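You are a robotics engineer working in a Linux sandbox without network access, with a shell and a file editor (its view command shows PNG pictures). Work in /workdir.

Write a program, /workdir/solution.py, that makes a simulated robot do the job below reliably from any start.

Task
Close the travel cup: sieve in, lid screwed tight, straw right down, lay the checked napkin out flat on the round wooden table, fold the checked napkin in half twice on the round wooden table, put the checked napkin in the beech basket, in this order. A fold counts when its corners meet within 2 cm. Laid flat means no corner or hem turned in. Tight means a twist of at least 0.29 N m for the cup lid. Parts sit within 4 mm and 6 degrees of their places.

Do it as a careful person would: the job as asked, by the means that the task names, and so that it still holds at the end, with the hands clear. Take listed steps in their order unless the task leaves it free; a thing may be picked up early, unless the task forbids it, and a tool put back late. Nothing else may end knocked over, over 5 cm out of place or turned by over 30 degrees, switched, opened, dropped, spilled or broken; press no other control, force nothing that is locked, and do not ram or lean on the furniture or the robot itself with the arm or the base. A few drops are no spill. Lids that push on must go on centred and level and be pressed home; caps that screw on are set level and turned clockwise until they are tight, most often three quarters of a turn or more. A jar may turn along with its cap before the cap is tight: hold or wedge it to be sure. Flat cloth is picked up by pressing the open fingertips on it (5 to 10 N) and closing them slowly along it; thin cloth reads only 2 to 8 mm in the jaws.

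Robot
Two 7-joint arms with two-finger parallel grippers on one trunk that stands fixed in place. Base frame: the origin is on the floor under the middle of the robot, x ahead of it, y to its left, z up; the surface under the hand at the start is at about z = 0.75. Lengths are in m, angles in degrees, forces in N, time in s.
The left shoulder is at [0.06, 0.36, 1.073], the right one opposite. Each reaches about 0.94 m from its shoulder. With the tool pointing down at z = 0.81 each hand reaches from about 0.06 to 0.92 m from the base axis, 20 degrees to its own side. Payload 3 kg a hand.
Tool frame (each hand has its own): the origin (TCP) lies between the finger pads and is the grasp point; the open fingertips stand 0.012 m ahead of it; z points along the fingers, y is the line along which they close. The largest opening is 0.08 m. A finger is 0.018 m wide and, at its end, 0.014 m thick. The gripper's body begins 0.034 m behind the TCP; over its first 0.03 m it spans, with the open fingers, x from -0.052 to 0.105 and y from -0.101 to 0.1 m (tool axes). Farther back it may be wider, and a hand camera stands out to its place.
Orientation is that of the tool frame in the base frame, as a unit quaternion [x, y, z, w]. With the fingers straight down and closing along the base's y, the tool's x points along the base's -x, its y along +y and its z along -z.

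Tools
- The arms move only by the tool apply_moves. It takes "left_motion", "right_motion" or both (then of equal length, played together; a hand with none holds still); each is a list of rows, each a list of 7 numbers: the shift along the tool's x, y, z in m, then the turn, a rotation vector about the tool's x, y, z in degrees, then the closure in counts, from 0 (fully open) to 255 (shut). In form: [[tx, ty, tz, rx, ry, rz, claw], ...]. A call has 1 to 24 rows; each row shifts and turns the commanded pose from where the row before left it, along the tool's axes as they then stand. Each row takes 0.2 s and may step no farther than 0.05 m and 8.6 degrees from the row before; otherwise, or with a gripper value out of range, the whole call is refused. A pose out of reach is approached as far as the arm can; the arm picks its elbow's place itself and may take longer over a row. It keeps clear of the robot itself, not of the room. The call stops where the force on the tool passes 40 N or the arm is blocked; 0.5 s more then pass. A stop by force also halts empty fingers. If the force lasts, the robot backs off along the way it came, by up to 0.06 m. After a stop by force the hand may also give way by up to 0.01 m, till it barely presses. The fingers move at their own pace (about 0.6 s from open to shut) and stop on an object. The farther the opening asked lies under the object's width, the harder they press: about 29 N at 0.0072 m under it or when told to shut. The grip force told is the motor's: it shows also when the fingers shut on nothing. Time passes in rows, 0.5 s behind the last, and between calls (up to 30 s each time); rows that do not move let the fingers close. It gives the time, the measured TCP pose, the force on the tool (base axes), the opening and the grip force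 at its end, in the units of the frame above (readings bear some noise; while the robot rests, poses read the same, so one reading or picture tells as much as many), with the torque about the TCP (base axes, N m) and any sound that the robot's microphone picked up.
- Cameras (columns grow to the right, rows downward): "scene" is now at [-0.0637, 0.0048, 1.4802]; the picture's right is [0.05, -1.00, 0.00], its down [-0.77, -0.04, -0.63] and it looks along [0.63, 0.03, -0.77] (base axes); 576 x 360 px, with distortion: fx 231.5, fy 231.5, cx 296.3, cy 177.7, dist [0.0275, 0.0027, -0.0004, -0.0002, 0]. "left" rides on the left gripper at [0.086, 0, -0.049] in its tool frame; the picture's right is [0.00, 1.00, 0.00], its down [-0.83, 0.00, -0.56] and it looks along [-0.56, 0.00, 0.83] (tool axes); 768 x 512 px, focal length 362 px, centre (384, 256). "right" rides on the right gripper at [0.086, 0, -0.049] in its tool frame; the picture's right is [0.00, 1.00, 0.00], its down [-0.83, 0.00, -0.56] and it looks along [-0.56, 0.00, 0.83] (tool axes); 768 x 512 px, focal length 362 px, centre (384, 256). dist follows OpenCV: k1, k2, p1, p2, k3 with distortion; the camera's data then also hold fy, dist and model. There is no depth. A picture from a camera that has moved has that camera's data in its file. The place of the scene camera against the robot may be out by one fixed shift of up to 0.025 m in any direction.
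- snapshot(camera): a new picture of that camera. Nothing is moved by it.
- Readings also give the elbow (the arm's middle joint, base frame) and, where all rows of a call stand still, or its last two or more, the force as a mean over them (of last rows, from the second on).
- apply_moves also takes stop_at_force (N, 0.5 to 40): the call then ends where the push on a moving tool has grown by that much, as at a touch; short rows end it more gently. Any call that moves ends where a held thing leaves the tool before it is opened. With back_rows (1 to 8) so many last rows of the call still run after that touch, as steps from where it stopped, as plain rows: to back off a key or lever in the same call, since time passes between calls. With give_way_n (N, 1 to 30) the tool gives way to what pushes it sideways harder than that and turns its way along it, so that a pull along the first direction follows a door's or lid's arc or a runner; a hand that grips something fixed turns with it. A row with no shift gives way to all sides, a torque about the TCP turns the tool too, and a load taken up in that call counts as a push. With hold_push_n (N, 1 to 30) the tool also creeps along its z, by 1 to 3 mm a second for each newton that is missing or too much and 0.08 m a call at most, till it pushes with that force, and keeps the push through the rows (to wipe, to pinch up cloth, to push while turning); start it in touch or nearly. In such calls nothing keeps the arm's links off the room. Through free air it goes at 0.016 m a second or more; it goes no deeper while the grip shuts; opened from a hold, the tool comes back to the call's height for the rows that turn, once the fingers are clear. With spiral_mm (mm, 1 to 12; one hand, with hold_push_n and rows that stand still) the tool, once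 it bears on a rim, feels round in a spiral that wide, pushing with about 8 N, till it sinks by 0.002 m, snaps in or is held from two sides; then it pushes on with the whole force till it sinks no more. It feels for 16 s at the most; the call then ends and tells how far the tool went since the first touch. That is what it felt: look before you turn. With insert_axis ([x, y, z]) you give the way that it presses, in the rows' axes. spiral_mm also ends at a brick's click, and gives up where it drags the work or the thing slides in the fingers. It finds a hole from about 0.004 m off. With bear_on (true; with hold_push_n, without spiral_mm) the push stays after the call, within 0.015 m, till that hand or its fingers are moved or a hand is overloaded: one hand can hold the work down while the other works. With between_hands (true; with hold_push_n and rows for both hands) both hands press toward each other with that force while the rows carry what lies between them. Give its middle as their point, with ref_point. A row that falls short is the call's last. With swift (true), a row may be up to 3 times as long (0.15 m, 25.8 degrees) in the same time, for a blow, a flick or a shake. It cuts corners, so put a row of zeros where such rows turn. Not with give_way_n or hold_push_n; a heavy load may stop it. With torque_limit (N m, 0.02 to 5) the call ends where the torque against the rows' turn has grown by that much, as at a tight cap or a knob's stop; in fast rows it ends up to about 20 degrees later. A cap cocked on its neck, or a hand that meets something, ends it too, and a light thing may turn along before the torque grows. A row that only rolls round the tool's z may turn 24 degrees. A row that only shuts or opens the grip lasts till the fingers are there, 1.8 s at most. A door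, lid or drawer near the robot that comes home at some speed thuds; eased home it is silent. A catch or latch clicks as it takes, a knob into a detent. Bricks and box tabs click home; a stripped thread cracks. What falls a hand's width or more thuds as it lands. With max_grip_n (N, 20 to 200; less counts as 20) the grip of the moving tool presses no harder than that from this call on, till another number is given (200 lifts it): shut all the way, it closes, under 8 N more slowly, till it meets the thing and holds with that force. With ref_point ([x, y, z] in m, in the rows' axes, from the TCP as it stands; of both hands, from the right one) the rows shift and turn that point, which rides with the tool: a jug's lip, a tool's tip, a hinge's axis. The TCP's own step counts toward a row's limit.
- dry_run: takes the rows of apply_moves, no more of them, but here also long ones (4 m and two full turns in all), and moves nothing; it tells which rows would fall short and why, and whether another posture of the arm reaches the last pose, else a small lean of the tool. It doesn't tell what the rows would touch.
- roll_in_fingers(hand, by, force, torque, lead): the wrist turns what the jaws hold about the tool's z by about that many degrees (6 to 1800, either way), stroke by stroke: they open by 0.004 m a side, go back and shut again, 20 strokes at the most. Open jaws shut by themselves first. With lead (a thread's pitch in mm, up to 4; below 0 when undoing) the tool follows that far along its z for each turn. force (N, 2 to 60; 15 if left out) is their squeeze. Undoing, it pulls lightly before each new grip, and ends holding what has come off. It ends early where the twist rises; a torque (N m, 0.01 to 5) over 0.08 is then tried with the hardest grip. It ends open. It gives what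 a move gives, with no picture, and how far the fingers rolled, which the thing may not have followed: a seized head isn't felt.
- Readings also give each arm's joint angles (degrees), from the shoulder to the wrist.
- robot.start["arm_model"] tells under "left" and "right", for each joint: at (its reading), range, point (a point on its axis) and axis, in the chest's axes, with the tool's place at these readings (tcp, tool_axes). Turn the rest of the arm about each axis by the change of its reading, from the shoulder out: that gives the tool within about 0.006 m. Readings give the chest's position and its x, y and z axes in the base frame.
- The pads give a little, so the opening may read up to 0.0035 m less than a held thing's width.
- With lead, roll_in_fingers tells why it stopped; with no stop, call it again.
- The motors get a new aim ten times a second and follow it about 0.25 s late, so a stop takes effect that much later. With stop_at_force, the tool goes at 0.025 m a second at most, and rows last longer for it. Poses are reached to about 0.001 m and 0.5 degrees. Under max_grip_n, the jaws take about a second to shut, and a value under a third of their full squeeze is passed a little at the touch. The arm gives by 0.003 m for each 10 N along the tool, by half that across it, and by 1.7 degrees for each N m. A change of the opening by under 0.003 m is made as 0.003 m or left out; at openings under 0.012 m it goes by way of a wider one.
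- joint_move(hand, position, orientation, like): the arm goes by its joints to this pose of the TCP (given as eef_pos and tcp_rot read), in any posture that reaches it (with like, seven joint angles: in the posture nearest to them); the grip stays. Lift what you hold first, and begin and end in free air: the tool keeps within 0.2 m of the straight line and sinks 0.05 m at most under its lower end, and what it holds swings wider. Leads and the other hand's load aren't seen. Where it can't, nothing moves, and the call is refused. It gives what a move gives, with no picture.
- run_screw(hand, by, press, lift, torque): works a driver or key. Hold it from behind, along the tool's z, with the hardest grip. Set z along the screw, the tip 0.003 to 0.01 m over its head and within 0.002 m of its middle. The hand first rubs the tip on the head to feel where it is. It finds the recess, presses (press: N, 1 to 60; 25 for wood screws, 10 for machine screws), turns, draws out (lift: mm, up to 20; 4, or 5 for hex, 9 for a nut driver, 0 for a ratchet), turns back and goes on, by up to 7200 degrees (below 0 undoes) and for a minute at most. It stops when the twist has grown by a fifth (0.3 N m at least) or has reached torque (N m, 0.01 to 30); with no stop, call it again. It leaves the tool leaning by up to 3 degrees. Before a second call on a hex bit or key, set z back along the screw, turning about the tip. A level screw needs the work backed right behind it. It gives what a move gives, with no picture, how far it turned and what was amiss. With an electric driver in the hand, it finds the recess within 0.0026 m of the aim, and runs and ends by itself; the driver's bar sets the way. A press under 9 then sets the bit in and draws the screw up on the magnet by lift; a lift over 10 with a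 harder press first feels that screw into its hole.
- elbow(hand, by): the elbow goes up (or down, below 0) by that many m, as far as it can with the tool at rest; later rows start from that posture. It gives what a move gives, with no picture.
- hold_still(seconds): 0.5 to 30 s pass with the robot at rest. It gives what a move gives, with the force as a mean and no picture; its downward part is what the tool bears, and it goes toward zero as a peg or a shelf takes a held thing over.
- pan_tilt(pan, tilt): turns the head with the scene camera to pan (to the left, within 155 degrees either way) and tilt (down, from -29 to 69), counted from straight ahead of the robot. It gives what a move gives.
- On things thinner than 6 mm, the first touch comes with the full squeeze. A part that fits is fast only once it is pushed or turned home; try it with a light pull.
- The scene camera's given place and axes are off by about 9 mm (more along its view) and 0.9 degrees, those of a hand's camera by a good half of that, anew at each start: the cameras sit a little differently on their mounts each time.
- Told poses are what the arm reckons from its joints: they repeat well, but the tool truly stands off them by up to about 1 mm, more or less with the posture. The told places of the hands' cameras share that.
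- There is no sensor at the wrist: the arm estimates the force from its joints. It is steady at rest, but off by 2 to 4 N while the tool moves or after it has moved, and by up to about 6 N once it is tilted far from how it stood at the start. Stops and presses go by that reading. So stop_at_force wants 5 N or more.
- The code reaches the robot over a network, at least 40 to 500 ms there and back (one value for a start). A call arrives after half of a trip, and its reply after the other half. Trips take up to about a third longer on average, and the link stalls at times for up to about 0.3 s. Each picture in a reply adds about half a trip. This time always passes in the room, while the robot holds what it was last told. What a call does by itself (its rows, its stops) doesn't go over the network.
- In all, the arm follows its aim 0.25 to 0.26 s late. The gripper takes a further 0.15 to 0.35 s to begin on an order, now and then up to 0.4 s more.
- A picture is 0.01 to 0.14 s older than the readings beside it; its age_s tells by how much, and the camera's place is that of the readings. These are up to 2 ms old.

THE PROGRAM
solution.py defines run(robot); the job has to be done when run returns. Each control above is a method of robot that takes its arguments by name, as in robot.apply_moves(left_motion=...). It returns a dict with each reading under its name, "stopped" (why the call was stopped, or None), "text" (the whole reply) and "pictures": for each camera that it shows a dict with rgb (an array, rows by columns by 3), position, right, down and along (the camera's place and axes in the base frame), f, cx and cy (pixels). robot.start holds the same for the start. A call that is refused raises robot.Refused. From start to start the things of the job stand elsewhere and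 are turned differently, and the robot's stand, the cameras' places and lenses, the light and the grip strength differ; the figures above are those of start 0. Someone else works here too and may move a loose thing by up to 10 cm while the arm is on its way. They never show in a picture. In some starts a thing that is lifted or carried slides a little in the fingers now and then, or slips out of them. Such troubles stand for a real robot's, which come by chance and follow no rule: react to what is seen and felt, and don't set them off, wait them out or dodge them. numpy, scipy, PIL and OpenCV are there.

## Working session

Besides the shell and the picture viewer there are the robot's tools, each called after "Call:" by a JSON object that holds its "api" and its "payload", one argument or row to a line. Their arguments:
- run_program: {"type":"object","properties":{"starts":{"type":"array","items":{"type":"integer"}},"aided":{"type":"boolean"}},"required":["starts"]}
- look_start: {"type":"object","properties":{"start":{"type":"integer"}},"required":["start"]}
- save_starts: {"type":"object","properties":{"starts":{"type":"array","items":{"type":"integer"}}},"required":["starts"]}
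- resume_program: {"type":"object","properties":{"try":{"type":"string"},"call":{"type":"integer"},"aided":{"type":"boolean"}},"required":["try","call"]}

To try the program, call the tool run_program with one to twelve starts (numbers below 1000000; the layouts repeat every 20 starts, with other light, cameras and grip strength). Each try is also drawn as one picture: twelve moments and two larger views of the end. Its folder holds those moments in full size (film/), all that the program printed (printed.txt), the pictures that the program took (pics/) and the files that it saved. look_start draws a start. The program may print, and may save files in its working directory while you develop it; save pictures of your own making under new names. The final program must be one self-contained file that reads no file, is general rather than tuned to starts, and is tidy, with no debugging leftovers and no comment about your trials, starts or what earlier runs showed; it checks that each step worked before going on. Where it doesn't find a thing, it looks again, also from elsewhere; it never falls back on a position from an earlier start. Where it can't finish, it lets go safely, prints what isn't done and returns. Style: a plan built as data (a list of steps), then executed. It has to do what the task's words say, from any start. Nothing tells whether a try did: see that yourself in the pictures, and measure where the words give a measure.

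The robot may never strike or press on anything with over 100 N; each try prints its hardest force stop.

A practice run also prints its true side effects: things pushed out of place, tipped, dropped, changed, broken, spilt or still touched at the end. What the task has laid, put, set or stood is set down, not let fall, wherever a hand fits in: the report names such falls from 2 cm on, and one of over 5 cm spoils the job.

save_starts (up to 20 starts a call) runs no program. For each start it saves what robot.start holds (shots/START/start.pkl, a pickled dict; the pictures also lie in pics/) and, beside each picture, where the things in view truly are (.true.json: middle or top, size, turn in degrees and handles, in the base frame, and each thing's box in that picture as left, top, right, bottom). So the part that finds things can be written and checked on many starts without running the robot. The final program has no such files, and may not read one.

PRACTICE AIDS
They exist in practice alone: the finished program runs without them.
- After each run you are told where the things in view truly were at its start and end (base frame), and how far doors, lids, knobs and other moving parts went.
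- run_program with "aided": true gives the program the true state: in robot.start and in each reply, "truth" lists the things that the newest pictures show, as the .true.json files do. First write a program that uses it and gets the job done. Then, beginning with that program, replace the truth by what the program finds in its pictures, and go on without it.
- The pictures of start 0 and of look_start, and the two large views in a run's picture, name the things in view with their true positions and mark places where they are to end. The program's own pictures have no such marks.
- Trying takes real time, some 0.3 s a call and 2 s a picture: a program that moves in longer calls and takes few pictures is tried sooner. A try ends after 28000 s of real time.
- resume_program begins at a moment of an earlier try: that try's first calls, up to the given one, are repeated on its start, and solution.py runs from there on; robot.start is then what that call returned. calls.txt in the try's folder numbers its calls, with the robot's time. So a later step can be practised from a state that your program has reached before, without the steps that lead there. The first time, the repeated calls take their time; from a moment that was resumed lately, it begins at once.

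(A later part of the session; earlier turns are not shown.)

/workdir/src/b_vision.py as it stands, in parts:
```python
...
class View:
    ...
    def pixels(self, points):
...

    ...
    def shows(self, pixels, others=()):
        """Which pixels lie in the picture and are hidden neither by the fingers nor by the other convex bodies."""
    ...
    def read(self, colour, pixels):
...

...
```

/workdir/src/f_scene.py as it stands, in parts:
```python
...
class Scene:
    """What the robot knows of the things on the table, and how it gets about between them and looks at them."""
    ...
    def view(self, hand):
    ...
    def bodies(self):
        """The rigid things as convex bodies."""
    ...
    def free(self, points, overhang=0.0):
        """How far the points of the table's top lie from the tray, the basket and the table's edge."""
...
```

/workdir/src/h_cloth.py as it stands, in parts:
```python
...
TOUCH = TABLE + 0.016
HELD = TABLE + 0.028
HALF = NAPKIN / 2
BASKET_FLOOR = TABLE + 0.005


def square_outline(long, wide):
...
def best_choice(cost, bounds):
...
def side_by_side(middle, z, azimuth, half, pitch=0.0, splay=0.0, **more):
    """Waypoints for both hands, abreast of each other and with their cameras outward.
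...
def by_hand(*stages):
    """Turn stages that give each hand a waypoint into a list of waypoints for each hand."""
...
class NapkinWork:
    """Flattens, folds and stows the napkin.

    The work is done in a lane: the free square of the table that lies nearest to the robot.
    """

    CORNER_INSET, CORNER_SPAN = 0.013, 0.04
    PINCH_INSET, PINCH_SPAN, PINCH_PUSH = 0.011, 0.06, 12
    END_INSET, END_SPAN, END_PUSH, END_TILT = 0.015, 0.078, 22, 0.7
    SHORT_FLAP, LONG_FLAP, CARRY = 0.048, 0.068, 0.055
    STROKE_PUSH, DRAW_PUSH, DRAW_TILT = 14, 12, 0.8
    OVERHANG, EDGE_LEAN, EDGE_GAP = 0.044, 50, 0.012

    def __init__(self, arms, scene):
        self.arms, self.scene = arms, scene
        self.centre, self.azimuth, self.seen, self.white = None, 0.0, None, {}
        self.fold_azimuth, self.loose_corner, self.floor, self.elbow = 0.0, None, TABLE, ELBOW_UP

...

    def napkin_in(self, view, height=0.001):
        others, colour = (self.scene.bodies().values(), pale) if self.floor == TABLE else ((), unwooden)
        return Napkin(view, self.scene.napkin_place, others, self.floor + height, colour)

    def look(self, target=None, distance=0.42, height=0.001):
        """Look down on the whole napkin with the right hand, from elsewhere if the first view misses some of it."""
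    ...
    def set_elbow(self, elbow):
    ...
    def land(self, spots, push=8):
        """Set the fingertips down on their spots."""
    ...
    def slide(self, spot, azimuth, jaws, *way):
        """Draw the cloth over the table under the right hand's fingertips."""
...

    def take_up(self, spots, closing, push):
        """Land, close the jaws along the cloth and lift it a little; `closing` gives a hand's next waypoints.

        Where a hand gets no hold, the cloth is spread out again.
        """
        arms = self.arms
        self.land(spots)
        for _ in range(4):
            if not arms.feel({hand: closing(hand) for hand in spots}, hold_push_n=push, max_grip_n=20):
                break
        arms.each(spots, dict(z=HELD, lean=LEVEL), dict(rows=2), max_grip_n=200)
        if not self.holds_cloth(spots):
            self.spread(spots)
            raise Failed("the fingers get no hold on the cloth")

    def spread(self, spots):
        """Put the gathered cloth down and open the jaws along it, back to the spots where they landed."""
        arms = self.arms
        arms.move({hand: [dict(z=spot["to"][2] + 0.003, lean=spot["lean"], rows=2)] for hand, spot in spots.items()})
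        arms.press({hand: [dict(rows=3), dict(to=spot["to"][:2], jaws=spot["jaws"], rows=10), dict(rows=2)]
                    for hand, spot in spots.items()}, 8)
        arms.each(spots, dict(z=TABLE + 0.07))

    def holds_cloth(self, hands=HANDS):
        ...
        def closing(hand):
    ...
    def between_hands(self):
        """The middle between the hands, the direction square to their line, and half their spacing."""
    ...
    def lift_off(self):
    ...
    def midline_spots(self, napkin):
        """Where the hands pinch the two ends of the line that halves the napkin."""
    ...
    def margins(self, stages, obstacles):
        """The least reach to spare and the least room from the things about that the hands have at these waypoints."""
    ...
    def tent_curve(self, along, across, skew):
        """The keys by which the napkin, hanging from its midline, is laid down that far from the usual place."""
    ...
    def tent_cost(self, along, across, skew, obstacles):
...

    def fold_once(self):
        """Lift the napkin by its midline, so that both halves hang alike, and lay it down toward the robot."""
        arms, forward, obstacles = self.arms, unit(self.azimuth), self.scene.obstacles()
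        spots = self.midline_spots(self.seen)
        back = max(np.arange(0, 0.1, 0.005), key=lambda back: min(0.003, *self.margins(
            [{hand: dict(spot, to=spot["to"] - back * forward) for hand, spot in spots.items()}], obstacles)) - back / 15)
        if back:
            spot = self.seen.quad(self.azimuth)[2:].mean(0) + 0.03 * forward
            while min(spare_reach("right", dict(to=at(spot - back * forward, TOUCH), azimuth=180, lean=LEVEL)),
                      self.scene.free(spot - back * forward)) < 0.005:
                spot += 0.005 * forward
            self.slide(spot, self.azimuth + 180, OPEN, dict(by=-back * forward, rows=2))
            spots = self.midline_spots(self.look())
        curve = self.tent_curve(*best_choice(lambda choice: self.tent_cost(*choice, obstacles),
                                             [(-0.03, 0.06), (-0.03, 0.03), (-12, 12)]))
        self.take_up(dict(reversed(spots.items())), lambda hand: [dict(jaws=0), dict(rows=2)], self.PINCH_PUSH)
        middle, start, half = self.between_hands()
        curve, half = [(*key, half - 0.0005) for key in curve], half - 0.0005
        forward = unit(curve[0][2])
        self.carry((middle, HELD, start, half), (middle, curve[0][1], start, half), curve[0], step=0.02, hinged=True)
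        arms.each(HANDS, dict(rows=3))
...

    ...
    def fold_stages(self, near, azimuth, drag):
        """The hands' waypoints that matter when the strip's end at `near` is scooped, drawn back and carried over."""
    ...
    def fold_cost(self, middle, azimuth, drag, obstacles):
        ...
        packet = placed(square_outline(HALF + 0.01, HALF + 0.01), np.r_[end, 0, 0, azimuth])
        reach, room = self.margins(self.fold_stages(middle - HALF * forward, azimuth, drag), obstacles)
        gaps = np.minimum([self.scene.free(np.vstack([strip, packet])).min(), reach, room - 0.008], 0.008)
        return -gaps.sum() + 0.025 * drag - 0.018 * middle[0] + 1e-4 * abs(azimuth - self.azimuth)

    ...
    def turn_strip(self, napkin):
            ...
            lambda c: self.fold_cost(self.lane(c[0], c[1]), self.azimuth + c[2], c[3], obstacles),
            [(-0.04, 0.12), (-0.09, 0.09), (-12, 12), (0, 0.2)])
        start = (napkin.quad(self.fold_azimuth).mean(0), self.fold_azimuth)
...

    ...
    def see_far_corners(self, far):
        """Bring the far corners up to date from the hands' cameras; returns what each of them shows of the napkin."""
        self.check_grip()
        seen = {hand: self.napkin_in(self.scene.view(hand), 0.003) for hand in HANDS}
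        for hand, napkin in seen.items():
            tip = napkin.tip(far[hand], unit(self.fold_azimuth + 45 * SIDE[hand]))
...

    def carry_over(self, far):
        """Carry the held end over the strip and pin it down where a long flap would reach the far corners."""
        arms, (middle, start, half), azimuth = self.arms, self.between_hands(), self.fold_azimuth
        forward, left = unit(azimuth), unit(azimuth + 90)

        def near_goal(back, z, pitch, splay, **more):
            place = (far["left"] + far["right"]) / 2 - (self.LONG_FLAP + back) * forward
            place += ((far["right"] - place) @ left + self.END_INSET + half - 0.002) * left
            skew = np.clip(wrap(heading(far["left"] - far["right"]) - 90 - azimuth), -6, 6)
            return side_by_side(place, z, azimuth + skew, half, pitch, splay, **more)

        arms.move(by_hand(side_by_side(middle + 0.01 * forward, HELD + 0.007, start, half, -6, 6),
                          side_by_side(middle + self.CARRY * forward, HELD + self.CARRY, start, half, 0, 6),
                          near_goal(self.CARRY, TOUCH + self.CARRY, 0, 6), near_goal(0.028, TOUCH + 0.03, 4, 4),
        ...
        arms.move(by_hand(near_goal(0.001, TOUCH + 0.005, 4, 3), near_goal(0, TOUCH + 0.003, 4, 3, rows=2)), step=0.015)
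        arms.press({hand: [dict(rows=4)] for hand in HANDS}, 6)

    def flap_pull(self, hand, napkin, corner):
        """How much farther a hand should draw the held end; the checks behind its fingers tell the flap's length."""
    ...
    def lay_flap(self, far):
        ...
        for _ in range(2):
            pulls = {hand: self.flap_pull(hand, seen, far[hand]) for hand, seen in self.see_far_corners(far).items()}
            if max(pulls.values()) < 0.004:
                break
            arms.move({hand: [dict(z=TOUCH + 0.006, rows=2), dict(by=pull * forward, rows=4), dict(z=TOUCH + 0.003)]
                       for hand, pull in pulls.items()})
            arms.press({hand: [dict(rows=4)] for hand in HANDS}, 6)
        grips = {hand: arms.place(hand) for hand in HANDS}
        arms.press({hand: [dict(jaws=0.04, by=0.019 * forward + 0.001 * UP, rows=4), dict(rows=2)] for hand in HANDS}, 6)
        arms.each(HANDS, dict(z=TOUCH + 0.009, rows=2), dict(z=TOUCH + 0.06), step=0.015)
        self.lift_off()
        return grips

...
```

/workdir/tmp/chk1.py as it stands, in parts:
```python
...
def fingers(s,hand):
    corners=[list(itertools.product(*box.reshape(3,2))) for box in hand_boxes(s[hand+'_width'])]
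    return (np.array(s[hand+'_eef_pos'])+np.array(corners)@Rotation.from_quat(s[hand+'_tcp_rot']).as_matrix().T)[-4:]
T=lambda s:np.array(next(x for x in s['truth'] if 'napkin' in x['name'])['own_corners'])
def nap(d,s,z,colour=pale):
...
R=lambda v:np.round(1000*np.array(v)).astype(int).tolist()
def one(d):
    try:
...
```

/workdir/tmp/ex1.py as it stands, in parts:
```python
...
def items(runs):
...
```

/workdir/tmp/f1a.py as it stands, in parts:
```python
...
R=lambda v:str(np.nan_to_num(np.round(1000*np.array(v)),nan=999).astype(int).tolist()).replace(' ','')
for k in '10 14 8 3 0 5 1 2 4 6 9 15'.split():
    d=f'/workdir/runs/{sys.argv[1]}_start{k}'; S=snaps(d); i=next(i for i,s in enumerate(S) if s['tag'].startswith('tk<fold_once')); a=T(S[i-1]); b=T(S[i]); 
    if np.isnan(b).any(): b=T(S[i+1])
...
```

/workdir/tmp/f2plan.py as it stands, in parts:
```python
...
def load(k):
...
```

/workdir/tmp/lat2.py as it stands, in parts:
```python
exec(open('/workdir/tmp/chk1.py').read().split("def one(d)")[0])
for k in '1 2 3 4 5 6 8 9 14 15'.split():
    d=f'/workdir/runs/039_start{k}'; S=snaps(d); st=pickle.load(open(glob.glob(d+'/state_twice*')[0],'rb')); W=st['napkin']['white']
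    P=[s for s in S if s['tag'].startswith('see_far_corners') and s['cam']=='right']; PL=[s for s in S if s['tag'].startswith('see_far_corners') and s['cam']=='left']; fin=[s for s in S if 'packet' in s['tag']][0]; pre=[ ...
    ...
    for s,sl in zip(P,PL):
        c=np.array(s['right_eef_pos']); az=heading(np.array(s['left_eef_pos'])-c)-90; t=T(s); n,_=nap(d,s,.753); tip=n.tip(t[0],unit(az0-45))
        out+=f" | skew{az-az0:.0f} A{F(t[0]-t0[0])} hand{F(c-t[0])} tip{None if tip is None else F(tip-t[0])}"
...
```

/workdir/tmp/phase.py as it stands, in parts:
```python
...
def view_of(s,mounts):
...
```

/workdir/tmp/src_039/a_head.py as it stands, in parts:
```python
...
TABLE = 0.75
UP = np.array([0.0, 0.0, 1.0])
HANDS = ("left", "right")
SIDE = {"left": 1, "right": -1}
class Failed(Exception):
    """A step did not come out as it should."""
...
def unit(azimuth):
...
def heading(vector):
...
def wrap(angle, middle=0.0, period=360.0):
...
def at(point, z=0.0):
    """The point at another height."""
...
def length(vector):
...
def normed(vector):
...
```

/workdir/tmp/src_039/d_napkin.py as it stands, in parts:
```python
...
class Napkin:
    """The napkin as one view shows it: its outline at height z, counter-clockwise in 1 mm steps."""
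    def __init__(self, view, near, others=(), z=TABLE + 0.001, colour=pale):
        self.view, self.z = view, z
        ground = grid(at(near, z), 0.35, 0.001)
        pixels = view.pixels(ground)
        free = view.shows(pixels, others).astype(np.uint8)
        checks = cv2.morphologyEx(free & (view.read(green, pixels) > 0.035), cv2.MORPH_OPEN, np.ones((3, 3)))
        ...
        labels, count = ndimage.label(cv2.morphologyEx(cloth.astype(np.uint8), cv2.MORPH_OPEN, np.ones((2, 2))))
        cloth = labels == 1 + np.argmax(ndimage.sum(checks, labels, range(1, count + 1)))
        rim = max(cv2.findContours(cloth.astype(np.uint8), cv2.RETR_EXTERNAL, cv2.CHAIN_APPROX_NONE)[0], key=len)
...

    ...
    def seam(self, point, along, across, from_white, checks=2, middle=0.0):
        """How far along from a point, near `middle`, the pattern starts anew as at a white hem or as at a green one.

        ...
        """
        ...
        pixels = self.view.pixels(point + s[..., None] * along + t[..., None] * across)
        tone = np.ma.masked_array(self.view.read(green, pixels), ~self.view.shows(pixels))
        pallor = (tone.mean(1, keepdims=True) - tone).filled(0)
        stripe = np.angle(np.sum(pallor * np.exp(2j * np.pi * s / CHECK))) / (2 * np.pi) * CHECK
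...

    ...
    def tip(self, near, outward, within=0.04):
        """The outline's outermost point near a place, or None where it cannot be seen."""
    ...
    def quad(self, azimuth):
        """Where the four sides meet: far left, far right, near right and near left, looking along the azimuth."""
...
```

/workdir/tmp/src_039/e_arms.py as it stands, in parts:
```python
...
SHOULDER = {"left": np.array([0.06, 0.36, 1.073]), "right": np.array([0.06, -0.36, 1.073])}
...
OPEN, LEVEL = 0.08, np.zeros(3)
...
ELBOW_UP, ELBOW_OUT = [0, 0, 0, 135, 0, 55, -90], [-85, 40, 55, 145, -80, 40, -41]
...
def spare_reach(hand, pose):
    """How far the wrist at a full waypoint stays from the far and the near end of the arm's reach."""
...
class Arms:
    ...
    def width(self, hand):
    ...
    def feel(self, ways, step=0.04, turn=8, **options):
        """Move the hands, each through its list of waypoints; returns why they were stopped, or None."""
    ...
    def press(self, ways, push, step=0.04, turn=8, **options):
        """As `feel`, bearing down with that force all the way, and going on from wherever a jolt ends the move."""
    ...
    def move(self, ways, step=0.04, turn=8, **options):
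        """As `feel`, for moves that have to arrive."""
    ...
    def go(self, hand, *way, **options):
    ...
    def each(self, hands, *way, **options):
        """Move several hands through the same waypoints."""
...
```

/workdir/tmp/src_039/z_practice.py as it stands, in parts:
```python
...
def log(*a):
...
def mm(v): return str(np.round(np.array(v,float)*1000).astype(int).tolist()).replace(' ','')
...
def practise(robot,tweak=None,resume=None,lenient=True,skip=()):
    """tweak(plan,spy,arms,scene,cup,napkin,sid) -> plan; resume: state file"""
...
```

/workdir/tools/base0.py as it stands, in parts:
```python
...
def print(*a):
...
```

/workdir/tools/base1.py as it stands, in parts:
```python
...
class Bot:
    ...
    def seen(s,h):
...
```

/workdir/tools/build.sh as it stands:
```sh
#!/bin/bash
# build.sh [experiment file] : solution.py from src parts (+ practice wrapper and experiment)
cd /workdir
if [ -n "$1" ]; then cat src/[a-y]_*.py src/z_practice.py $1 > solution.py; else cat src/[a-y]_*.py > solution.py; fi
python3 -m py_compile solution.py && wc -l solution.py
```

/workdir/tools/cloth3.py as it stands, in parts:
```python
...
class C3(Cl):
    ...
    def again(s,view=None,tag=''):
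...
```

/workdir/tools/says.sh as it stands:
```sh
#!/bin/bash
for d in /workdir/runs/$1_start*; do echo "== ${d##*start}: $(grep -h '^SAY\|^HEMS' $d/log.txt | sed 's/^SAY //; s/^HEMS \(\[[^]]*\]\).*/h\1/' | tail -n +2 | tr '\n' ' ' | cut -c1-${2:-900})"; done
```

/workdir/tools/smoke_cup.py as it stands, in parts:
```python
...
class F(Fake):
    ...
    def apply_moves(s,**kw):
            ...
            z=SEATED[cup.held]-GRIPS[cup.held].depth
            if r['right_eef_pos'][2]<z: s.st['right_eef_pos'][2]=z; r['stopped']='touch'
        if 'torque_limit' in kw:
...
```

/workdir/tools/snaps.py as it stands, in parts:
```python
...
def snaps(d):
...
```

```bash
cd /workdir; tools/says.sh 039 | grep -v '^$' | cut -c1-600; cat tmp/f2plan.py
```

```text
== 0: twist 0.51 Could not put the straw right down: the straw's tip is not to be seen Could not put the straw right down: the straw's tip is not to be seen Could not put the straw right down: the straw's tip is not to be seen undone 1 t 274 FLAT 0.99 [554,-364] h[0,1] h[0,8] h[0,1] h[0,8] F1 [[-8,-4],[-3,-7]] Could not fold the napkin twice: the fingers get no hold on the cloth undone 2 t 460 
== 1: twist 0.55 Could not put the straw right down: the straw's tip is not to be seen Could not put the straw right down: the straw has moved Could not put the straw right down: the straw has moved undone 1 t 241 FLAT 0.98 [554,-369] h[1,1] h[3,9] h[1,2] h[2,10] F1 [[-5,-8],[-6,-9]] h[12,5] h[12,4] F2 14 [7,-4,0],[-1,-6,4],[-6,-4,5] 0.763 [623,-417] h[12,4] IN 14 [1,-1,0],[0,9,8],[1,11,8] 0.769 [566,-744] undone 0 t 583 
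== 10: twist 0.51 undone 0 t 263 FLAT 0.98 [553,-369] h[1,0] h[16,2] h[1,0] h[17,2] h[1,0] h[18,2] h[1,0] h[17,2] F1 [[-5,-1],[13,-1]] Could not fold the napkin twice: the fingers get no hold on the cloth undone 2 t 459 
== 14: twist 0.72 undone 0 t 275 FLAT 0.97 [556,-370] FLAT 0.97 [558,-370] h[-1,2] h[-5,5] h[-1,2] h[-5,5] F1 [[-8,2],[20,0]] h[12,11] h[13,11] F2 26 [-2,-7,0],[15,13,2],[5,3,2] 0.769 [609,-419] h[9,12] IN 24 [-1,3,1],[20,-8,3],[10,2,6] 0.779 [563,-732] undone 0 t 723 
== 15: Could not put the sieve in: the sieve has moved twist 0.68 undone 0 t 343 FLAT 0.98 [545,-368] h[2,2] h[3,12] h[2,1] h[2,13] F1 [[-4,-9],[-4,-10]] h[5,3] h[5,3] F2 19 [9,-4,0],[6,-18,1],[6,-14,3] 0.767 [538,-391] h[5,6] IN 12 [-2,-4,1],[-11,-4,2],[-8,1,8] 0.773 [575,-732] undone 0 t 741 
== 2: Could not set the lid on: the lid has moved Could not set the lid on: the lid has moved twist 0.76 undone 0 t 295 FLAT 0.99 [554,-367] h[1,2] h[2,8] h[1,2] h[1,8] F1 [[-8,-6],[-4,-8]] h[7,3] h[7,3] F2 9 [5,-6,0],[0,-8,3],[-2,-7,4] 0.763 [610,-397] h[10,3] IN 11 [-2,-2,1],[-2,5,6],[-3,8,6] 0.768 [571,-746] undone 0 t 612 
== 3: twist 0.54 undone 0 t 283 FLAT 0.98 [553,-369] FLAT 0.99 [555,-370] h[0,1] h[0,8] h[0,1] h[0,8] F1 [[-6,-5],[-3,-9]] h[8,2] h[8,1] F2 10 [5,-4,1],[1,-3,8],[-3,-5,7] 0.762 [600,-413] h[9,2] IN 13 [-2,-3,1],[1,4,10],[-1,7,9] 0.768 [567,-746] undone 0 t 710 
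== 4: Could not find the things: it does not look right twist 0.52 Could not put the straw right down: the straw's tip is not to be seen Could not put the straw right down: the straw's tip is not to be seen Could not put the straw right down: the straw's tip is not to be seen undone 1 t 443 FLAT 0.97 [556,-369] h[1,2] h[3,5] h[0,1] h[3,6] F1 [[-9,-8],[-4,-4]] h[6,5] h[7,5] F2 21 [6,-8,0],[6,-20,1],[3,-15,2] 0.767 [612,-429] h[8,3] IN 11 [-4,-4,0],[-11,-2,1],[-9,3,2] 0.768 [576,-740] undone 0 t 806 
== 5: Could not put the sieve in: the sieve does not go onto the cup Could not set the lid on: the lid has moved Could not set the lid on: the lid has moved Could not set the lid on: the lid has moved undone 3 t 134 FLAT 0.98 [542,-365] h[1,1] h[2,2] h[1,1] h[2,2] F1 [[-5,-2],[-5,-4]] h[11,4] h[11,4] F2 11 [2,-3,1],[-6,-5,3],[-9,-2,4] 0.763 [572,-352] h[14,6] IN 16 [0,1,1],[-1,11,4],[1,14,7] 0.77 [566,-750] undone 0 t 461 
== 6: Could not put the sieve in: the sieve has moved twist 0.54 undone 0 t 242 FLAT 0.97 [555,-369] h[1,1] h[2,9] h[1,2] h[2,8] F1 [[-6,-8],[-3,-8]] h[5,5] h[5,5] F2 15 [5,-6,0],[4,-14,1],[4,-8,2] 0.767 [592,-434] h[6,6] IN 10 [-2,-2,1],[-10,1,1],[-5,4,2] 0.768 [575,-744] undone 0 t 568 
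== 8: Could not put the sieve in: a move was stopped: stopped in row 4 (right hand): the held thing left the tool Could not set the lid on: the lid has moved Could not set the lid on: a move was stopped: stopped in row 7 (right hand): the force on the tool passed its limit at 56 N (the readings are from after the stop) Could not set the lid on: a move was stopped: stopped in row 7 (right hand): the force on the tool passed its limit at 43 N (the readings are from after the stop) undone 3 t 145 FLAT 0.98 [554,-370] FLAT 0.97 [558,-369] h[9,2] h[0,16] h[9,-2] h[0,17] h[9,2] h[-1,17] h[9,2] h[-1,
== 9: twist 0.54 undone 0 t 255 FLAT 0.96 [556,-371] CHECK SAYS NO h[0,1] h[0,10] h[0,1] h[-1,9] F1 [[-6,-8],[-5,-9]] h[10,14] h[10,3] h[10,2] F2 9 [3,-7,1],[1,-4,6],[-3,-2,6] 0.762 [600,-439] h[12,9] IN 15 [0,-5,2],[5,3,7],[5,9,5] 0.778 [562,-749] undone 0 t 621 
import sys,pickle,glob,numpy as np
sys.path.insert(0,'/workdir')
src=''.join(open(f).read() for f in sorted(glob.glob('/workdir/src/[a-y]_*.py')))
exec(src)
SHIFT={0:(0,0),1:(.05,.1),4:(0,.05),5:(.05,-.05),9:(.05,.05),10:(-.1,.1),15:(.1,0)}
def load(k):
    st=pickle.load(open(glob.glob(f'/workdir/runs/038_start{k}/state_twice_*.pkl')[0],'rb'))
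    scene=Scene(None); scene.__dict__.update(st['scene']); n=NapkinWork(None,scene); n.__dict__.update(st['napkin'])
    for nm,z in(('sieve',.889),('lid',.893),('straw',.948)): scene.poses[nm]=np.r_[at(scene.place('cup'),z),0,0,0]
    return scene,n
mm=lambda v:np.round(np.array(v)*1000).astype(int).tolist()
def parts(n,middle,az,drag,ob):
    st=n.fold_stages(middle-HALF*unit(az),az,drag)
    strip=placed(square_outline(NAPKIN+.01,HALF+.005),np.r_[middle,0,0,az])
    return 'free',mm(n.scene.free(strip).min()),'reach',{h:mm([spare_reach(h,s[h]) for s in st]) for h in HANDS},'clear',{h:mm([clearance(ob,s[h]) for s in st]) for h in HANDS}
if __name__=='__main__':
  for k in SHIFT:
    scene,n=load(k); O=np.r_[SHIFT[k],0]; ob=scene.obstacles(); ob=ob[length((ob-n.centre)[:,:2])<.35]
    c=best_choice(lambda c:n.fold_cost(n.lane(c[0],c[1]),n.azimuth+c[2],c[3],ob),[(-0.04,0.12),(-0.09,0.09),(-12,12),(0,0.2)])
    m=n.lane(c[0],c[1]); print(k,mm(m-O),round(n.azimuth+c[2],1),'drag',mm(c[3]),*parts(n,m,n.azimuth+c[2],c[3],ob))
    if k==9:
        print('cup',mm(scene.place('cup')-O))
        print(clearance(ob,dict(to=np.array([.585,-.269,.767])+O,azimuth=95,lean=np.array([4,-3,0]),jaws=.04)))
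```

```bash
cd /workdir; cat > tmp/asym.py <<'E'
exec(open('/workdir/tmp/chk1.py').read().split("def one(d)")[0])
for k in '10 14 8 3 0 5 1 2 4 6 9 15'.split():
    d=f'/workdir/runs/039_start{k}'; S=snaps(d); i=next(i for i,s in enumerate(S) if s['tag'].startswith('tk<fold_once')); a=T(S[i-1]); out=f'{k:>2}'
    st=pickle.load(open(glob.glob(d+'/state_twice*')[0],'rb')); W=st['napkin']['white']
    for s in S[i:i+2]:
        h=s['cam']; b=T(S[i+1]); n,_=nap(d,s,.751); c=np.array(s[h+'_eef_pos']); az=heading(np.array(s['left_eef_pos'])-s['right_eef_pos'])-90; f=unit(az); inw=unit(az-90*SIDE[h])
        j=(0,3) if h=='left' else (1,2); out+=f" | {h[0]} true{R([(a[j[0]]-b[j[0]])@f,(b[j[1]]-a[j[1]])@f])}"
        for dep in (.0,.035,.065):
          r=[]
          for w in (1,-1):
            p=at(c,.7515)+w*.075*f+dep*inw
            r.append(-n.seam(p,w*f,inw,W['far']!=(w>0),2,-.075-.022)-.075)
          out+=f' {R(r)}'
    print(out.replace(', ',','))
E
python3 tmp/asym.py
```

```text
10 | l true[19,22] [18,20] [17,14] [17,17] | r true[33,20] [29,20] [25,14] [22,18]
14 | l true[19,22] [18,17] [17,13] [14,16] | r true[32,25] [8,22] [25,19] [22,22]
 8 | l true[36,26] [36,19] [30,13] [29,12] | r true[16,20] [35,20] [16,18] [16,18]
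 3 | l true[20,24] [19,19] [14,15] [13,14] | r true[18,23] [30,22] [14,18] [13,20]
 0 | l true[18,22] [19,18] [12,14] [11,16] | r true[18,22] [29,20] [15,19] [12,21]
 5 | l true[22,21] [18,21] [14,17] [37,14] | r true[18,19] [27,21] [14,17] [12,11]
 1 | l true[20,22] [15,19] [11,14] [8,11] | r true[16,20] [30,21] [13,15] [11,19]
 2 | l true[22,23] [19,19] [15,16] [12,14] | r true[19,21] [30,23] [12,18] [11,20]
 4 | l true[19,23] [18,19] [15,14] [14,11] | r true[19,21] [30,22] [13,17] [11,21]
 6 | l true[19,21] [17,17] [13,12] [10,6] | r true[16,24] [29,21] [37,12] [10,20]
 9 | l true[19,23] [17,21] [13,15] [12,17] | r true[19,21] [29,19] [33,10] [11,18]
15 | l true[17,21] [16,19] [12,15] [10,13] | r true[18,21] [29,21] [16,17] [11,21]
```

```bash
cd /workdir; python3 - <<'E'
p='src/d_napkin.py'; s=open(p).read()
s=s.replace("        self.view, self.z = view, z\n","        self.view, self.z, self.others = view, z, list(others)\n")
s=s.replace("        free = view.shows(pixels, others).astype(np.uint8)","        free = view.shows(pixels, self.others).astype(np.uint8)")
s=s.replace("        cloth = labels == 1 + np.argmax(ndimage.sum(checks, labels, range(1, count + 1)))",
"""        worth = checks / (0.02 + length((ground - near)[..., :2])) ** 2
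        cloth = labels == 1 + np.argmax(ndimage.sum(worth, labels, range(1, count + 1)))""")
s=s.replace("~self.view.shows(pixels))\n        pallor","~self.view.shows(pixels, self.others))\n        pallor")
open(p,'w').write(s)

p='src/h_cloth.py'; s=open(p).read()
s=s.replace('''    def napkin_in(self, view, height=0.001):
        others, colour = (self.scene.bodies().values(), pale) if self.floor == TABLE else ((), unwooden)
        return Napkin(view, self.scene.napkin_place, others, self.floor + height, colour)
''','''    def napkin_in(self, view, height=0.001, near=None):
        others, colour = (self.scene.bodies().values(), pale) if self.floor == TABLE else ((), unwooden)
        return Napkin(view, self.scene.napkin_place if near is None else near, others, self.floor + height, colour)
''')
a=s.index('    def fold_once(self):'); b=s.index('        middle, start, half = self.between_hands()\n        curve, half =')
s=s[:a]+'''    def draw_within_reach(self):
        """Slide the flat napkin toward the robot as far as the hands need to get at its midline."""
        forward, obstacles, spots = unit(self.azimuth), self.scene.obstacles(), self.midline_spots(self.seen)
        back = max(np.arange(0, 0.1, 0.005), key=lambda back: min(0.003, *self.margins(
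            [{hand: dict(spot, to=spot["to"] - back * forward) for hand, spot in spots.items()}], obstacles)) - back / 15)
        if back:
            spot = self.seen.quad(self.azimuth)[2:].mean(0) + 0.03 * forward
            while min(spare_reach("right", dict(to=at(spot - back * forward, TOUCH), azimuth=180, lean=LEVEL)),
                      self.scene.free(spot - back * forward)) < 0.005:
                spot += 0.005 * forward
            self.slide(spot, self.azimuth + 180, OPEN, dict(by=-back * forward, rows=2))
            self.look()

    def gathered(self, hand):
        """How much of the far and of the near half a hand has drawn in, from the checks beside it."""
        azimuth = self.between_hands()[1]
        napkin, inward = self.napkin_in(self.scene.view(hand)), unit(azimuth - 90 * SIDE[hand])
        place = at(self.arms.place(hand), napkin.z)
        return [-0.075 - napkin.seam(place + 0.075 * way, way, inward, white, 2, -0.097)
                for way, white in ((unit(azimuth), not self.white["far"]), (-unit(azimuth), self.white["far"]))]

    def is_pinched_evenly(self):
        lean = -20 * unit(self.between_hands()[1] + 90)
        self.arms.go("right", dict(lean=lean, by=0.002 * UP), dict(rows=2), turn=5)
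        uneven = max(abs(np.subtract(*self.gathered(hand))) for hand in HANDS)
        self.arms.go("right", dict(lean=LEVEL, by=-0.002 * UP), turn=5)
        return uneven < 0.008

    def pinch_midline(self):
        """Pinch up both ends of the napkin's midline, anew if a hand draws in more of one half than of the other."""
        for tries_left in reversed(range(self.PINCH_TRIES)):
            spots = self.midline_spots(self.seen)
            if length((spots["right"]["to"] - SHOULDER["right"])[:2]) < CRAMPED + 0.08:
                self.set_elbow(ELBOW_OUT)
            with suppress(Failed):
                self.take_up(dict(reversed(spots.items())), lambda hand: [dict(jaws=0), dict(rows=2)], self.PINCH_PUSH)
                if not tries_left or self.is_pinched_evenly():
                    return
                self.spread(spots)
            self.lift_off()
            self.look()
        raise Failed("the fingers get no hold on the cloth")

    def fold_once(self):
        """Lift the napkin by its midline, so that both halves hang alike, and lay it down toward the robot."""
        arms, obstacles = self.arms, self.scene.obstacles()
        self.draw_within_reach()
        curve = self.tent_curve(*best_choice(lambda choice: self.tent_cost(*choice, obstacles),
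                                             [(-0.03, 0.06), (-0.03, 0.03), (-12, 12)]))
        self.pinch_midline()
'''+s[b:]
s=s.replace("PINCH_INSET, PINCH_SPAN, PINCH_PUSH = 0.011, 0.06, 12","PINCH_INSET, PINCH_SPAN, PINCH_PUSH, PINCH_TRIES = 0.011, 0.06, 12, 4")
s=s.replace("BASKET_FLOOR = TABLE + 0.005\n","BASKET_FLOOR = TABLE + 0.005\nCRAMPED = 0.37  # nearer than this to its shoulder, a hand presses unsteadily\n")
s=s.replace('''        reach, room = self.margins(self.fold_stages(middle - HALF * forward, azimuth, drag), obstacles)
        gaps = np.minimum([self.scene.free(np.vstack([strip, packet])).min(), reach, room - 0.008], 0.008)
''','''        stages = self.fold_stages(middle - HALF * forward, azimuth, drag)
        reach, room = self.margins(stages, obstacles)
        ease = 0.008 + 0.2 * (length((stages[0]["right"]["to"] - SHOULDER["right"])[:2]) - CRAMPED)
        gaps = np.minimum([self.scene.free(np.vstack([strip, packet])).min(), reach, room - 0.008, ease], 0.008)
''')
s=s.replace("[(-0.04, 0.12), (-0.09, 0.09), (-12, 12), (0, 0.2)])","[(-0.04, 0.17), (-0.09, 0.09), (-12, 12), (0, 0.2)])")
s=s.replace('''        seen = {hand: self.napkin_in(self.scene.view(hand), 0.003) for hand in HANDS}
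''','''        seen = {hand: self.napkin_in(self.scene.view(hand), 0.003, far[hand]) for hand in HANDS}
''')
a=s.index('        arms, (middle, start, half), azimuth = self.arms, self.between_hands(), self.fold_azimuth'); b=s.index('        arms.move(by_hand(side_by_side(middle + 0.01 * forward')
s=s[:a]+'''        arms, (middle, start, half), azimuth = self.arms, self.between_hands(), self.fold_azimuth
        forward = unit(azimuth)

        def near_goal(back, z, pitch, splay, **more):
            self.fold_azimuth = azimuth + np.clip(wrap(heading(far["left"] - far["right"]) - 90 - azimuth), -4, 4)
            ahead, left = unit(self.fold_azimuth), unit(self.fold_azimuth + 90)
            along = (far["left"] - far["right"]) @ ahead / 2 - self.LONG_FLAP - back
            place = far["right"] + along * ahead + (self.LAY_INSET + half) * left
            return side_by_side(place, z, self.fold_azimuth, half, pitch, splay, **more)

'''+s[b:]
s=s.replace("SHORT_FLAP, LONG_FLAP, CARRY = 0.048, 0.068, 0.055","SHORT_FLAP, LONG_FLAP, CARRY, LAY_INSET = 0.048, 0.068, 0.055, 0.017")
a=s.index('            pulls = {hand: self.flap_pull(hand, seen'); b=s.index('            arms.press({hand: [dict(rows=4)] for hand in HANDS}, 6)\n        grips')
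s=s[:a]+'''            pulls = {hand: self.flap_pull(hand, seen, far[hand]) for hand, seen in self.see_far_corners(far).items()}
            pulls["left"] = np.clip(pulls["left"], pulls["right"] - 0.008, pulls["right"] + 0.008)
            goals = {hand: at(arms.place(hand)) + pull * forward for hand, pull in pulls.items()}
            left = normed(goals["left"] - goals["right"])
            aside = np.clip(self.LAY_INSET - (goals["right"] - far["right"]) @ left, -0.008, 0.008)
            if max(*pulls.values(), abs(aside)) < 0.004:
                break
            arms.move({hand: [dict(z=TOUCH + 0.012, rows=2), dict(by=pull * forward + aside * left, rows=4),
                              dict(z=TOUCH + 0.003, rows=2)] for hand, pull in pulls.items()})
'''+s[b:]
a=s.index('    def take_up(self, spots'); b=s.index('    def spread(self, spots):')
s=s[:a]+'''    def take_up(self, spots, closing, push):
        """Land, close the jaws along the cloth and lift it a little; `closing` gives a hand's next waypoints.

        Jaws that stick on a ridge of cloth ease off and close again. Where a hand gets no hold, the cloth is spread out.
        """
        arms = self.arms
        self.land(spots)
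        for _ in range(4):
            if not arms.feel({hand: closing(hand) for hand in spots}, hold_push_n=push, max_grip_n=20):
                break
        for _ in range(3):
            stuck = [hand for hand in spots if arms.width(hand) > 0.008]
            if stuck:
                arms.feel({hand: [dict(jaws=arms.width(hand) + 0.008, rows=3), dict(jaws=0), dict(rows=4)]
                           for hand in stuck}, hold_push_n=push, max_grip_n=200)
        arms.each(spots, dict(z=HELD, lean=LEVEL, jaws=0), dict(rows=2), max_grip_n=200)
        if not self.holds_cloth(spots):
            self.spread(spots)
            raise Failed("the fingers get no hold on the cloth")

'''+s[b:]
open(p,'w').write(s)
E
grep -h 'take_up<scoop<take_end' runs/03[4-9]_start*/log.txt | grep -o '^#[0-9]* \|[lr]\[[0-9,-]*\]\| w0[0-9.]* g[0-9]*' | tr '\n' ' ' | sed 's/#/\n#/g' | grep 'w0.00[5-9]\|w0.01' | cut -c1-120 | head -50
```

```text
(no output)
```

```bash
cd /workdir; for d in runs/03[89]_start*; do echo -n "${d:5}: "; grep -h 'scoop<take_end\|scoop<fold_twice\| take_end' $d/log.txt | grep -v 'land<\|travel<' | grep -o ' w0[0-9.]* g[0-9]*' | tr -d '\n' | cut -c1-170; echo; done | grep -v '^$'
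```

```text
038_start0:  w0.0191 g15 w0.0131 g18 w0.003 g29 w0.0035 g7
038_start1:  w0.0061 g18 w0.0032 g18 w0.0029 g30 w0.0029 g30
038_start10:  w0.0033 g33 w0.0 g8 w0.0036 g21 w0.0 g8 w0.0036 g21 w0.0 g8 w0.0033 g33 w0.0 g8
038_start14:  w0.0055 g17 w0.0055 g17 w0.0033 g28 w0.004 g28
038_start15:  w0.0047 g21 w0.0122 g21 w0.0029 g36 w0.0029 g28
038_start2:  w0.0071 g18 w0.0133 g20 w0.0037 g5 w0.0031 g5
038_start3:  w0.0139 g18 w0.0032 g22 w0.003 g35 w0.003 g35
038_start4:  w0.0112 g18 w0.0049 g19 w0.0091 g22 w0.0042 g17
038_start5:  w0.0051 g18 w0.0048 g17 w0.0031 g43 w0.0027 g38
038_start6:  w0.0045 g22 w0.0064 g12 w0.0035 g22 w0.0042 g22
038_start8: 
038_start9:  w0.0041 g21 w0.0037 g19 w0.003 g38 w0.0026 g37
039_start0: 
039_start1:  w0.0032 g30 w0.0029 g30
039_start10: 
039_start14:  w0.0029 g28 w0.0026 g28
039_start15:  w0.0029 g35 w0.0043 g36
039_start2:  w0.0034 g36 w0.0028 g36
039_start3:  w0.0032 g35 w0.0029 g35
039_start4:  w0.0032 g10 w0.0046 g18
039_start5:  w0.0031 g36 w0.0031 g21
039_start6:  w0.0035 g22 w0.0046 g22
039_start8:  w0.0039 g7 w0.0032 g9
039_start9:  w0.003 g35 w0.0026 g24
```

```bash
cd /workdir; for k in 0 1 2 3 4 5 6 8 9 10 14 15; do echo -n "$k: "; awk '/STEP fold the napkin twice/{f=1} f&&/take_up</&&!/land<|travel</' runs/039_start$k/log.txt | grep -o ' w0[0-9.]* g[0-9]*\|^#[0-9]*' | tr -d '\n' | cut -c1-200; echo; done
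```

```text
0: #245 w0.0039 g18 w0.0129 g19#246 w0.0035 g29 w0.0131 g19#247 w0.0035 g29 w0.0131 g19#248 w0.077 g0 w0.0775 g0#249 w0.078 g0 w0.0782 g0

1: #218 w0.0061 g21 w0.0065 g18#219 w0.0032 g30 w0.0029 g30

2: #258 w0.0648 g0 w0.0735 g0#259 w0.004 g23 w0.004 g21#260 w0.0034 g36 w0.0028 g36

3: #254 w0.004 g22 w0.0049 g18#255 w0.0032 g35 w0.0029 g34

4: #301 w0.0073 g19 w0.0056 g21#302 w0.0035 g10 w0.0046 g18

5: #161 w0.0034 g37 w0.0071 g15#162 w0.0031 g36 w0.0031 g20

6: #207 w0.0066 g14 w0.0063 g12#208 w0.0035 g22 w0.0047 g22

8: #182 w0.0064 g13 w0.0071 g18#183 w0.0039 g7 w0.0032 g9

9: #203 w0.0115 g19 w0.0129 g18#204 w0.003 g35 w0.0026 g24

10: #237 w0.0651 g0 w0.0645 g0#238 w0.0456 g0 w0.0471 g1#239 w0.0378 g0 w0.0378 g0#240 w0.0258 g0 w0.0252 g0#241 w0.0258 g0 w0.0252 g0#242 w0.0258 g0 w0.0252 g1#243 w0.0774 g0 w0.078 g0#244 w0.0777 g0 w0.

14: #241 w0.0033 g28 w0.0035 g21#242 w0.0029 g28 w0.0026 g27

15: #287 w0.0115 g20 w0.0061 g23#288 w0.0029 g36 w0.0043 g36
```

```bash
cd /workdir; python3 - <<'E'
p='src/h_cloth.py'; s=open(p).read()
a=s.index('        for _ in range(3):\n            stuck = ['); b=s.index('        if not self.holds_cloth(spots):\n            self.spread(spots)')
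s=s[:a]+'''        arms.each(spots, dict(z=HELD, lean=LEVEL), dict(rows=2), max_grip_n=200)
        for hand in list(spots) * 2:
            if 0.008 < arms.width(hand) < 0.02:
                arms.go(hand, dict(z=TOUCH + 0.003, rows=2), dict(jaws=arms.width(hand) + 0.006), dict(jaws=0),
                        dict(z=HELD, rows=2), dict(rows=2))
'''+s[b:]
open(p,'w').write(s)
E
cat > tmp/x40.py <<'E'

VAR=[(.046,12),(.06,12),(.052,18),(.06,7),(.07,20),(.052,10)]
CUP={0:'',1:'',15:'',4:'sieve',8:'lid',5:'lid'}
def tweak(plan,spy,arms,scene,cup,n,sid):
    K=dict(i=0); N=5 if sid in CUP else 11; n.PINCH_TRIES=N+3
    if sid not in CUP: virtual(scene); plan=[s for s in plan if not any(k in s.name for k in('sieve','lid','straw'))]
    else:
        room=cup.room
        def rm(name,g):
            if name==CUP[sid] and not cup.cup_shift.any() and sys._getframe(1).f_code.co_name=='pick': return -1
            return room(name,g)
        cup.room=rm
    spots,even,gath=n.midline_spots,n.is_pinched_evenly,n.gathered
    def sp(napkin):
        if sys._getframe(1).f_code.co_name=='pinch_midline':
            n.PINCH_SPAN,n.PINCH_PUSH=VAR[(K['i']+sid)%6] if K['i']<N else VAR[(1,5)[sid%2]]; K['i']+=1; K['T']=spy.T.copy(); K['g']=[]; log('TRY',K['i'],n.PINCH_SPAN,n.PINCH_PUSH,spy.things['napkin']['lies_open'])
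        return spots(napkin)
    def ga(h):
        g=gath(h); K['g'].append(g); return g
    def ev():
        try: ok=even()
        except Failed as e: log('EVEN',e); ok=False
        d=(spy.T-K['T'])[:,0]; log('PINCH',n.PINCH_SPAN,n.PINCH_PUSH,mm([[-d[0],d[3]],[-d[1],d[2]]]),mm(K['g']),mm([10*arms.width(h) for h in HANDS]),ok)
        return ok and K['i']>N
    n.midline_spots,n.is_pinched_evenly,n.gathered=sp,ev,ga
    return plan
def virtual(scene):
    ob=scene.obstacles
    def obstacles(*but):
        keep=dict(scene.poses); real=ob(*but)
        if 'cup' not in keep: return real
        for nm,z in(('sieve',.889),('lid',.893),('straw',.948)): scene.poses[nm]=np.r_[at(scene.place('cup'),z),0,0,0]
        both=np.vstack([ob(*but),real[real[:,2]>.9]]); scene.poses.update(keep); return both
    scene.obstacles=obstacles; scene.watch=lambda *a:None
SKIP=()
def run(robot): practise(robot,tweak,skip=SKIP)
E
cat > tmp/lat3.py <<'E'
exec(open('/workdir/tmp/chk1.py').read().split("def one(d)")[0])
for k in '1 2 3 4 5 6 8 9 14 15'.split():
    d=f'/workdir/runs/039_start{k}'; S=snaps(d); st=pickle.load(open(sorted(glob.glob(d+'/state_twice*'))[0],'rb')); sc=Scene(None); sc.__dict__.update(st['scene']); out=f'{k:>2}'
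    for s in [s for s in S if s['tag'].startswith('see_far_corners')]:
        h=s['cam']; v,J=view_of(s,sc.mounts); v.fingers=list(fingers(s,h)); t=T(s); c=t[0] if h=='right' else None
        if c is None: c=np.array(s['left_eef_pos']); c=at(t[0]+.163*normed(at(c-s['right_eef_pos'])),.753)
        n=Napkin(v,c,sc.bodies().values(),.753); tip=n.tip(c,unit(2+45*SIDE[h])); out+=f" {h[0]}{None if tip is None else R((tip-c)[:2])}"
    print(out.replace(', ',','))
E
python3 tmp/lat3.py
```

```text
 1 l[-3,-3] r[-1,2] l[4,-4] r[-1,3] l[-5,5] r[-1,2]
 2 l[-2,-4] r[0,1] l[1,7] r[-1,0] l[9,9] r[-1,1]
 3 l[3,0] r[0,1] l[5,9] r[-1,1] l[12,8] r[0,1]
 4 l[8,-18] r[0,0] l[4,-7] r[0,1] l[-26,4] r[-1,-1]
 5 l[-9,2] r[-1,0] l[3,7] r[-1,1] l[5,7] r[-1,0]
 6 l[17,-5] r[-1,0] l[-20,16] r[0,0]
 8 l[31,-4] r[1,2] l[-4,-4] r[0,0] l[-14,2] r[-1,1]
 9 l[22,-9] r[1,2] l[-4,-9] r[-4,-1] l[-11,-5] r[-5,-1]
14 l[9,-3] r[0,1] l[13,-8] r[-1,2] l[18,-2] r[0,0]
15 l[19,7] r[-1,0] l[-3,8] r[-2,-1]
```

```bash
cd /workdir; cat > tmp/lat4.py <<'E'
exec(open('/workdir/tmp/chk1.py').read().split("def one(d)")[0])
ims=[]
for k,idx in ((6,1),(4,2),(8,2),(3,2),(9,1),(15,1)):
    d=f'/workdir/runs/039_start{k}'; S=snaps(d); st=pickle.load(open(sorted(glob.glob(d+'/state_twice*'))[0],'rb')); sc=Scene(None); sc.__dict__.update(st['scene'])
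    s=[s for s in S if s['tag'].startswith('see_far_corners') and s['cam']=='left'][idx]
    h=s['cam']; v,J=view_of(s,sc.mounts); v.fingers=list(fingers(s,h)); t=T(s)
    c=np.array(s['left_eef_pos']); c=at(t[0]+.163*normed(at(c-s['right_eef_pos'])),.753)
    n=Napkin(v,c,sc.bodies().values(),.753); tip=n.tip(c,unit(2+45*SIDE[h])); im=v.rgb[:,:,::-1].astype(np.uint8).copy()
    for p in v.pixels(n.outline[::2]): cv2.circle(im,tuple(p.astype(int).tolist()),1,(255,0,0),-1)
    cv2.circle(im,tuple(v.pixels(c).astype(int).tolist()),5,(0,255,255),2); cv2.circle(im,tuple(v.pixels(tip).astype(int).tolist()),5,(0,0,255),2); ims.append(cv2.resize(im,None,fx=.65,fy=.65))
cv2.imwrite('/workdir/tmp/m.png',np.vstack([np.hstack(ims[:3]),np.hstack(ims[3:])]))
E
python3 tmp/lat4.py
```

```text
(no output)
```

View /workdir/tmp/m.png

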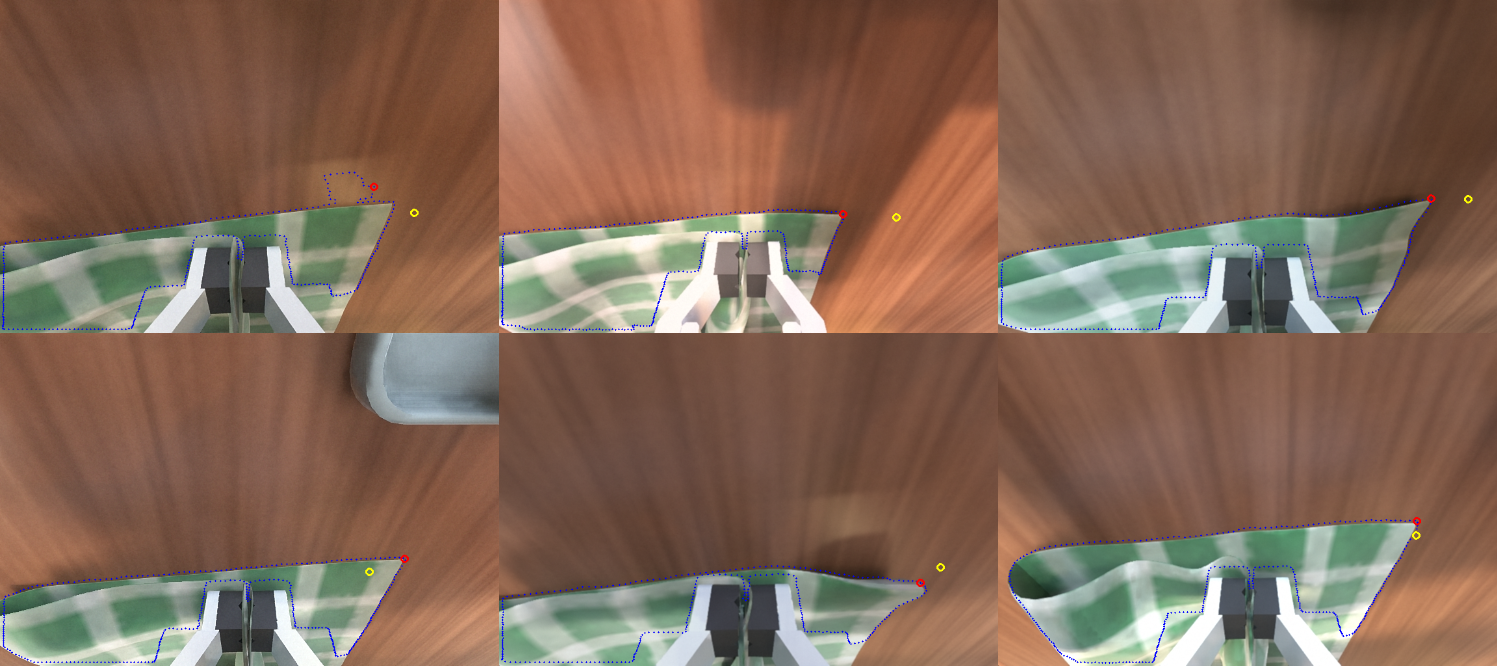

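```bash
cd /workdir; tools/build.sh tmp/x40.py
cp solution.py tmp/sol40.py; sed -i 's/N=5 if sid in CUP else 11/N=1/; s/K\[.T.\]=spy.T.copy()/K["T"]=spy.T=np.zeros((4,3)); spy.things["napkin"]=dict(lies_open=1,top_z=1)/; s/^CUP=.*/CUP={}/' solution.py; (python3 tools/smoke.py 10 > tmp/s10.txt 2>&1; tail -12 tmp/s10.txt | cut -c1-250; grep 'SAY\|PINCH\|TRY\|EVEN' tmp/dry/log.txt | cut -c1-200); cp tmp/sol40.py solution.py
```

```text
2045 solution.py

robot time 22 cpu 7
NEAR l:follow<travel<land<take_up<pinch_midline<fold_once (0.0063, '[549,-210,835]')
NEAR l:follow<land<take_up<pinch_midline<fold_once (0.0063, '[549,-210,811]')
NEAR r:follow<land<take_up<pinch_midline<fold_once (0.0056, '[549,-520,777]')
NEAR l:follow<press<land<take_up<pinch_midline<fold_once (0.0063, '[549,-210,767]')
NEAR r:follow<press<land<take_up<pinch_midline<fold_once (0.0056, '[549,-520,767]')
NEAR l:follow<take_up<pinch_midline<fold_once (0.0063, '[549,-210,767]')
NEAR r:follow<take_up<pinch_midline<fold_once (0.0056, '[549,-520,767]')
NEAR r:follow<is_pinched_evenly<ev<pinch_midline<fold_once (0.0072, '[549,-520,786]')
SAY 10
SAY undone 0 t 3
TRY 1 0.07 20 1
SAY CRASH KeyError("local variable ''back'' is not defined")
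```

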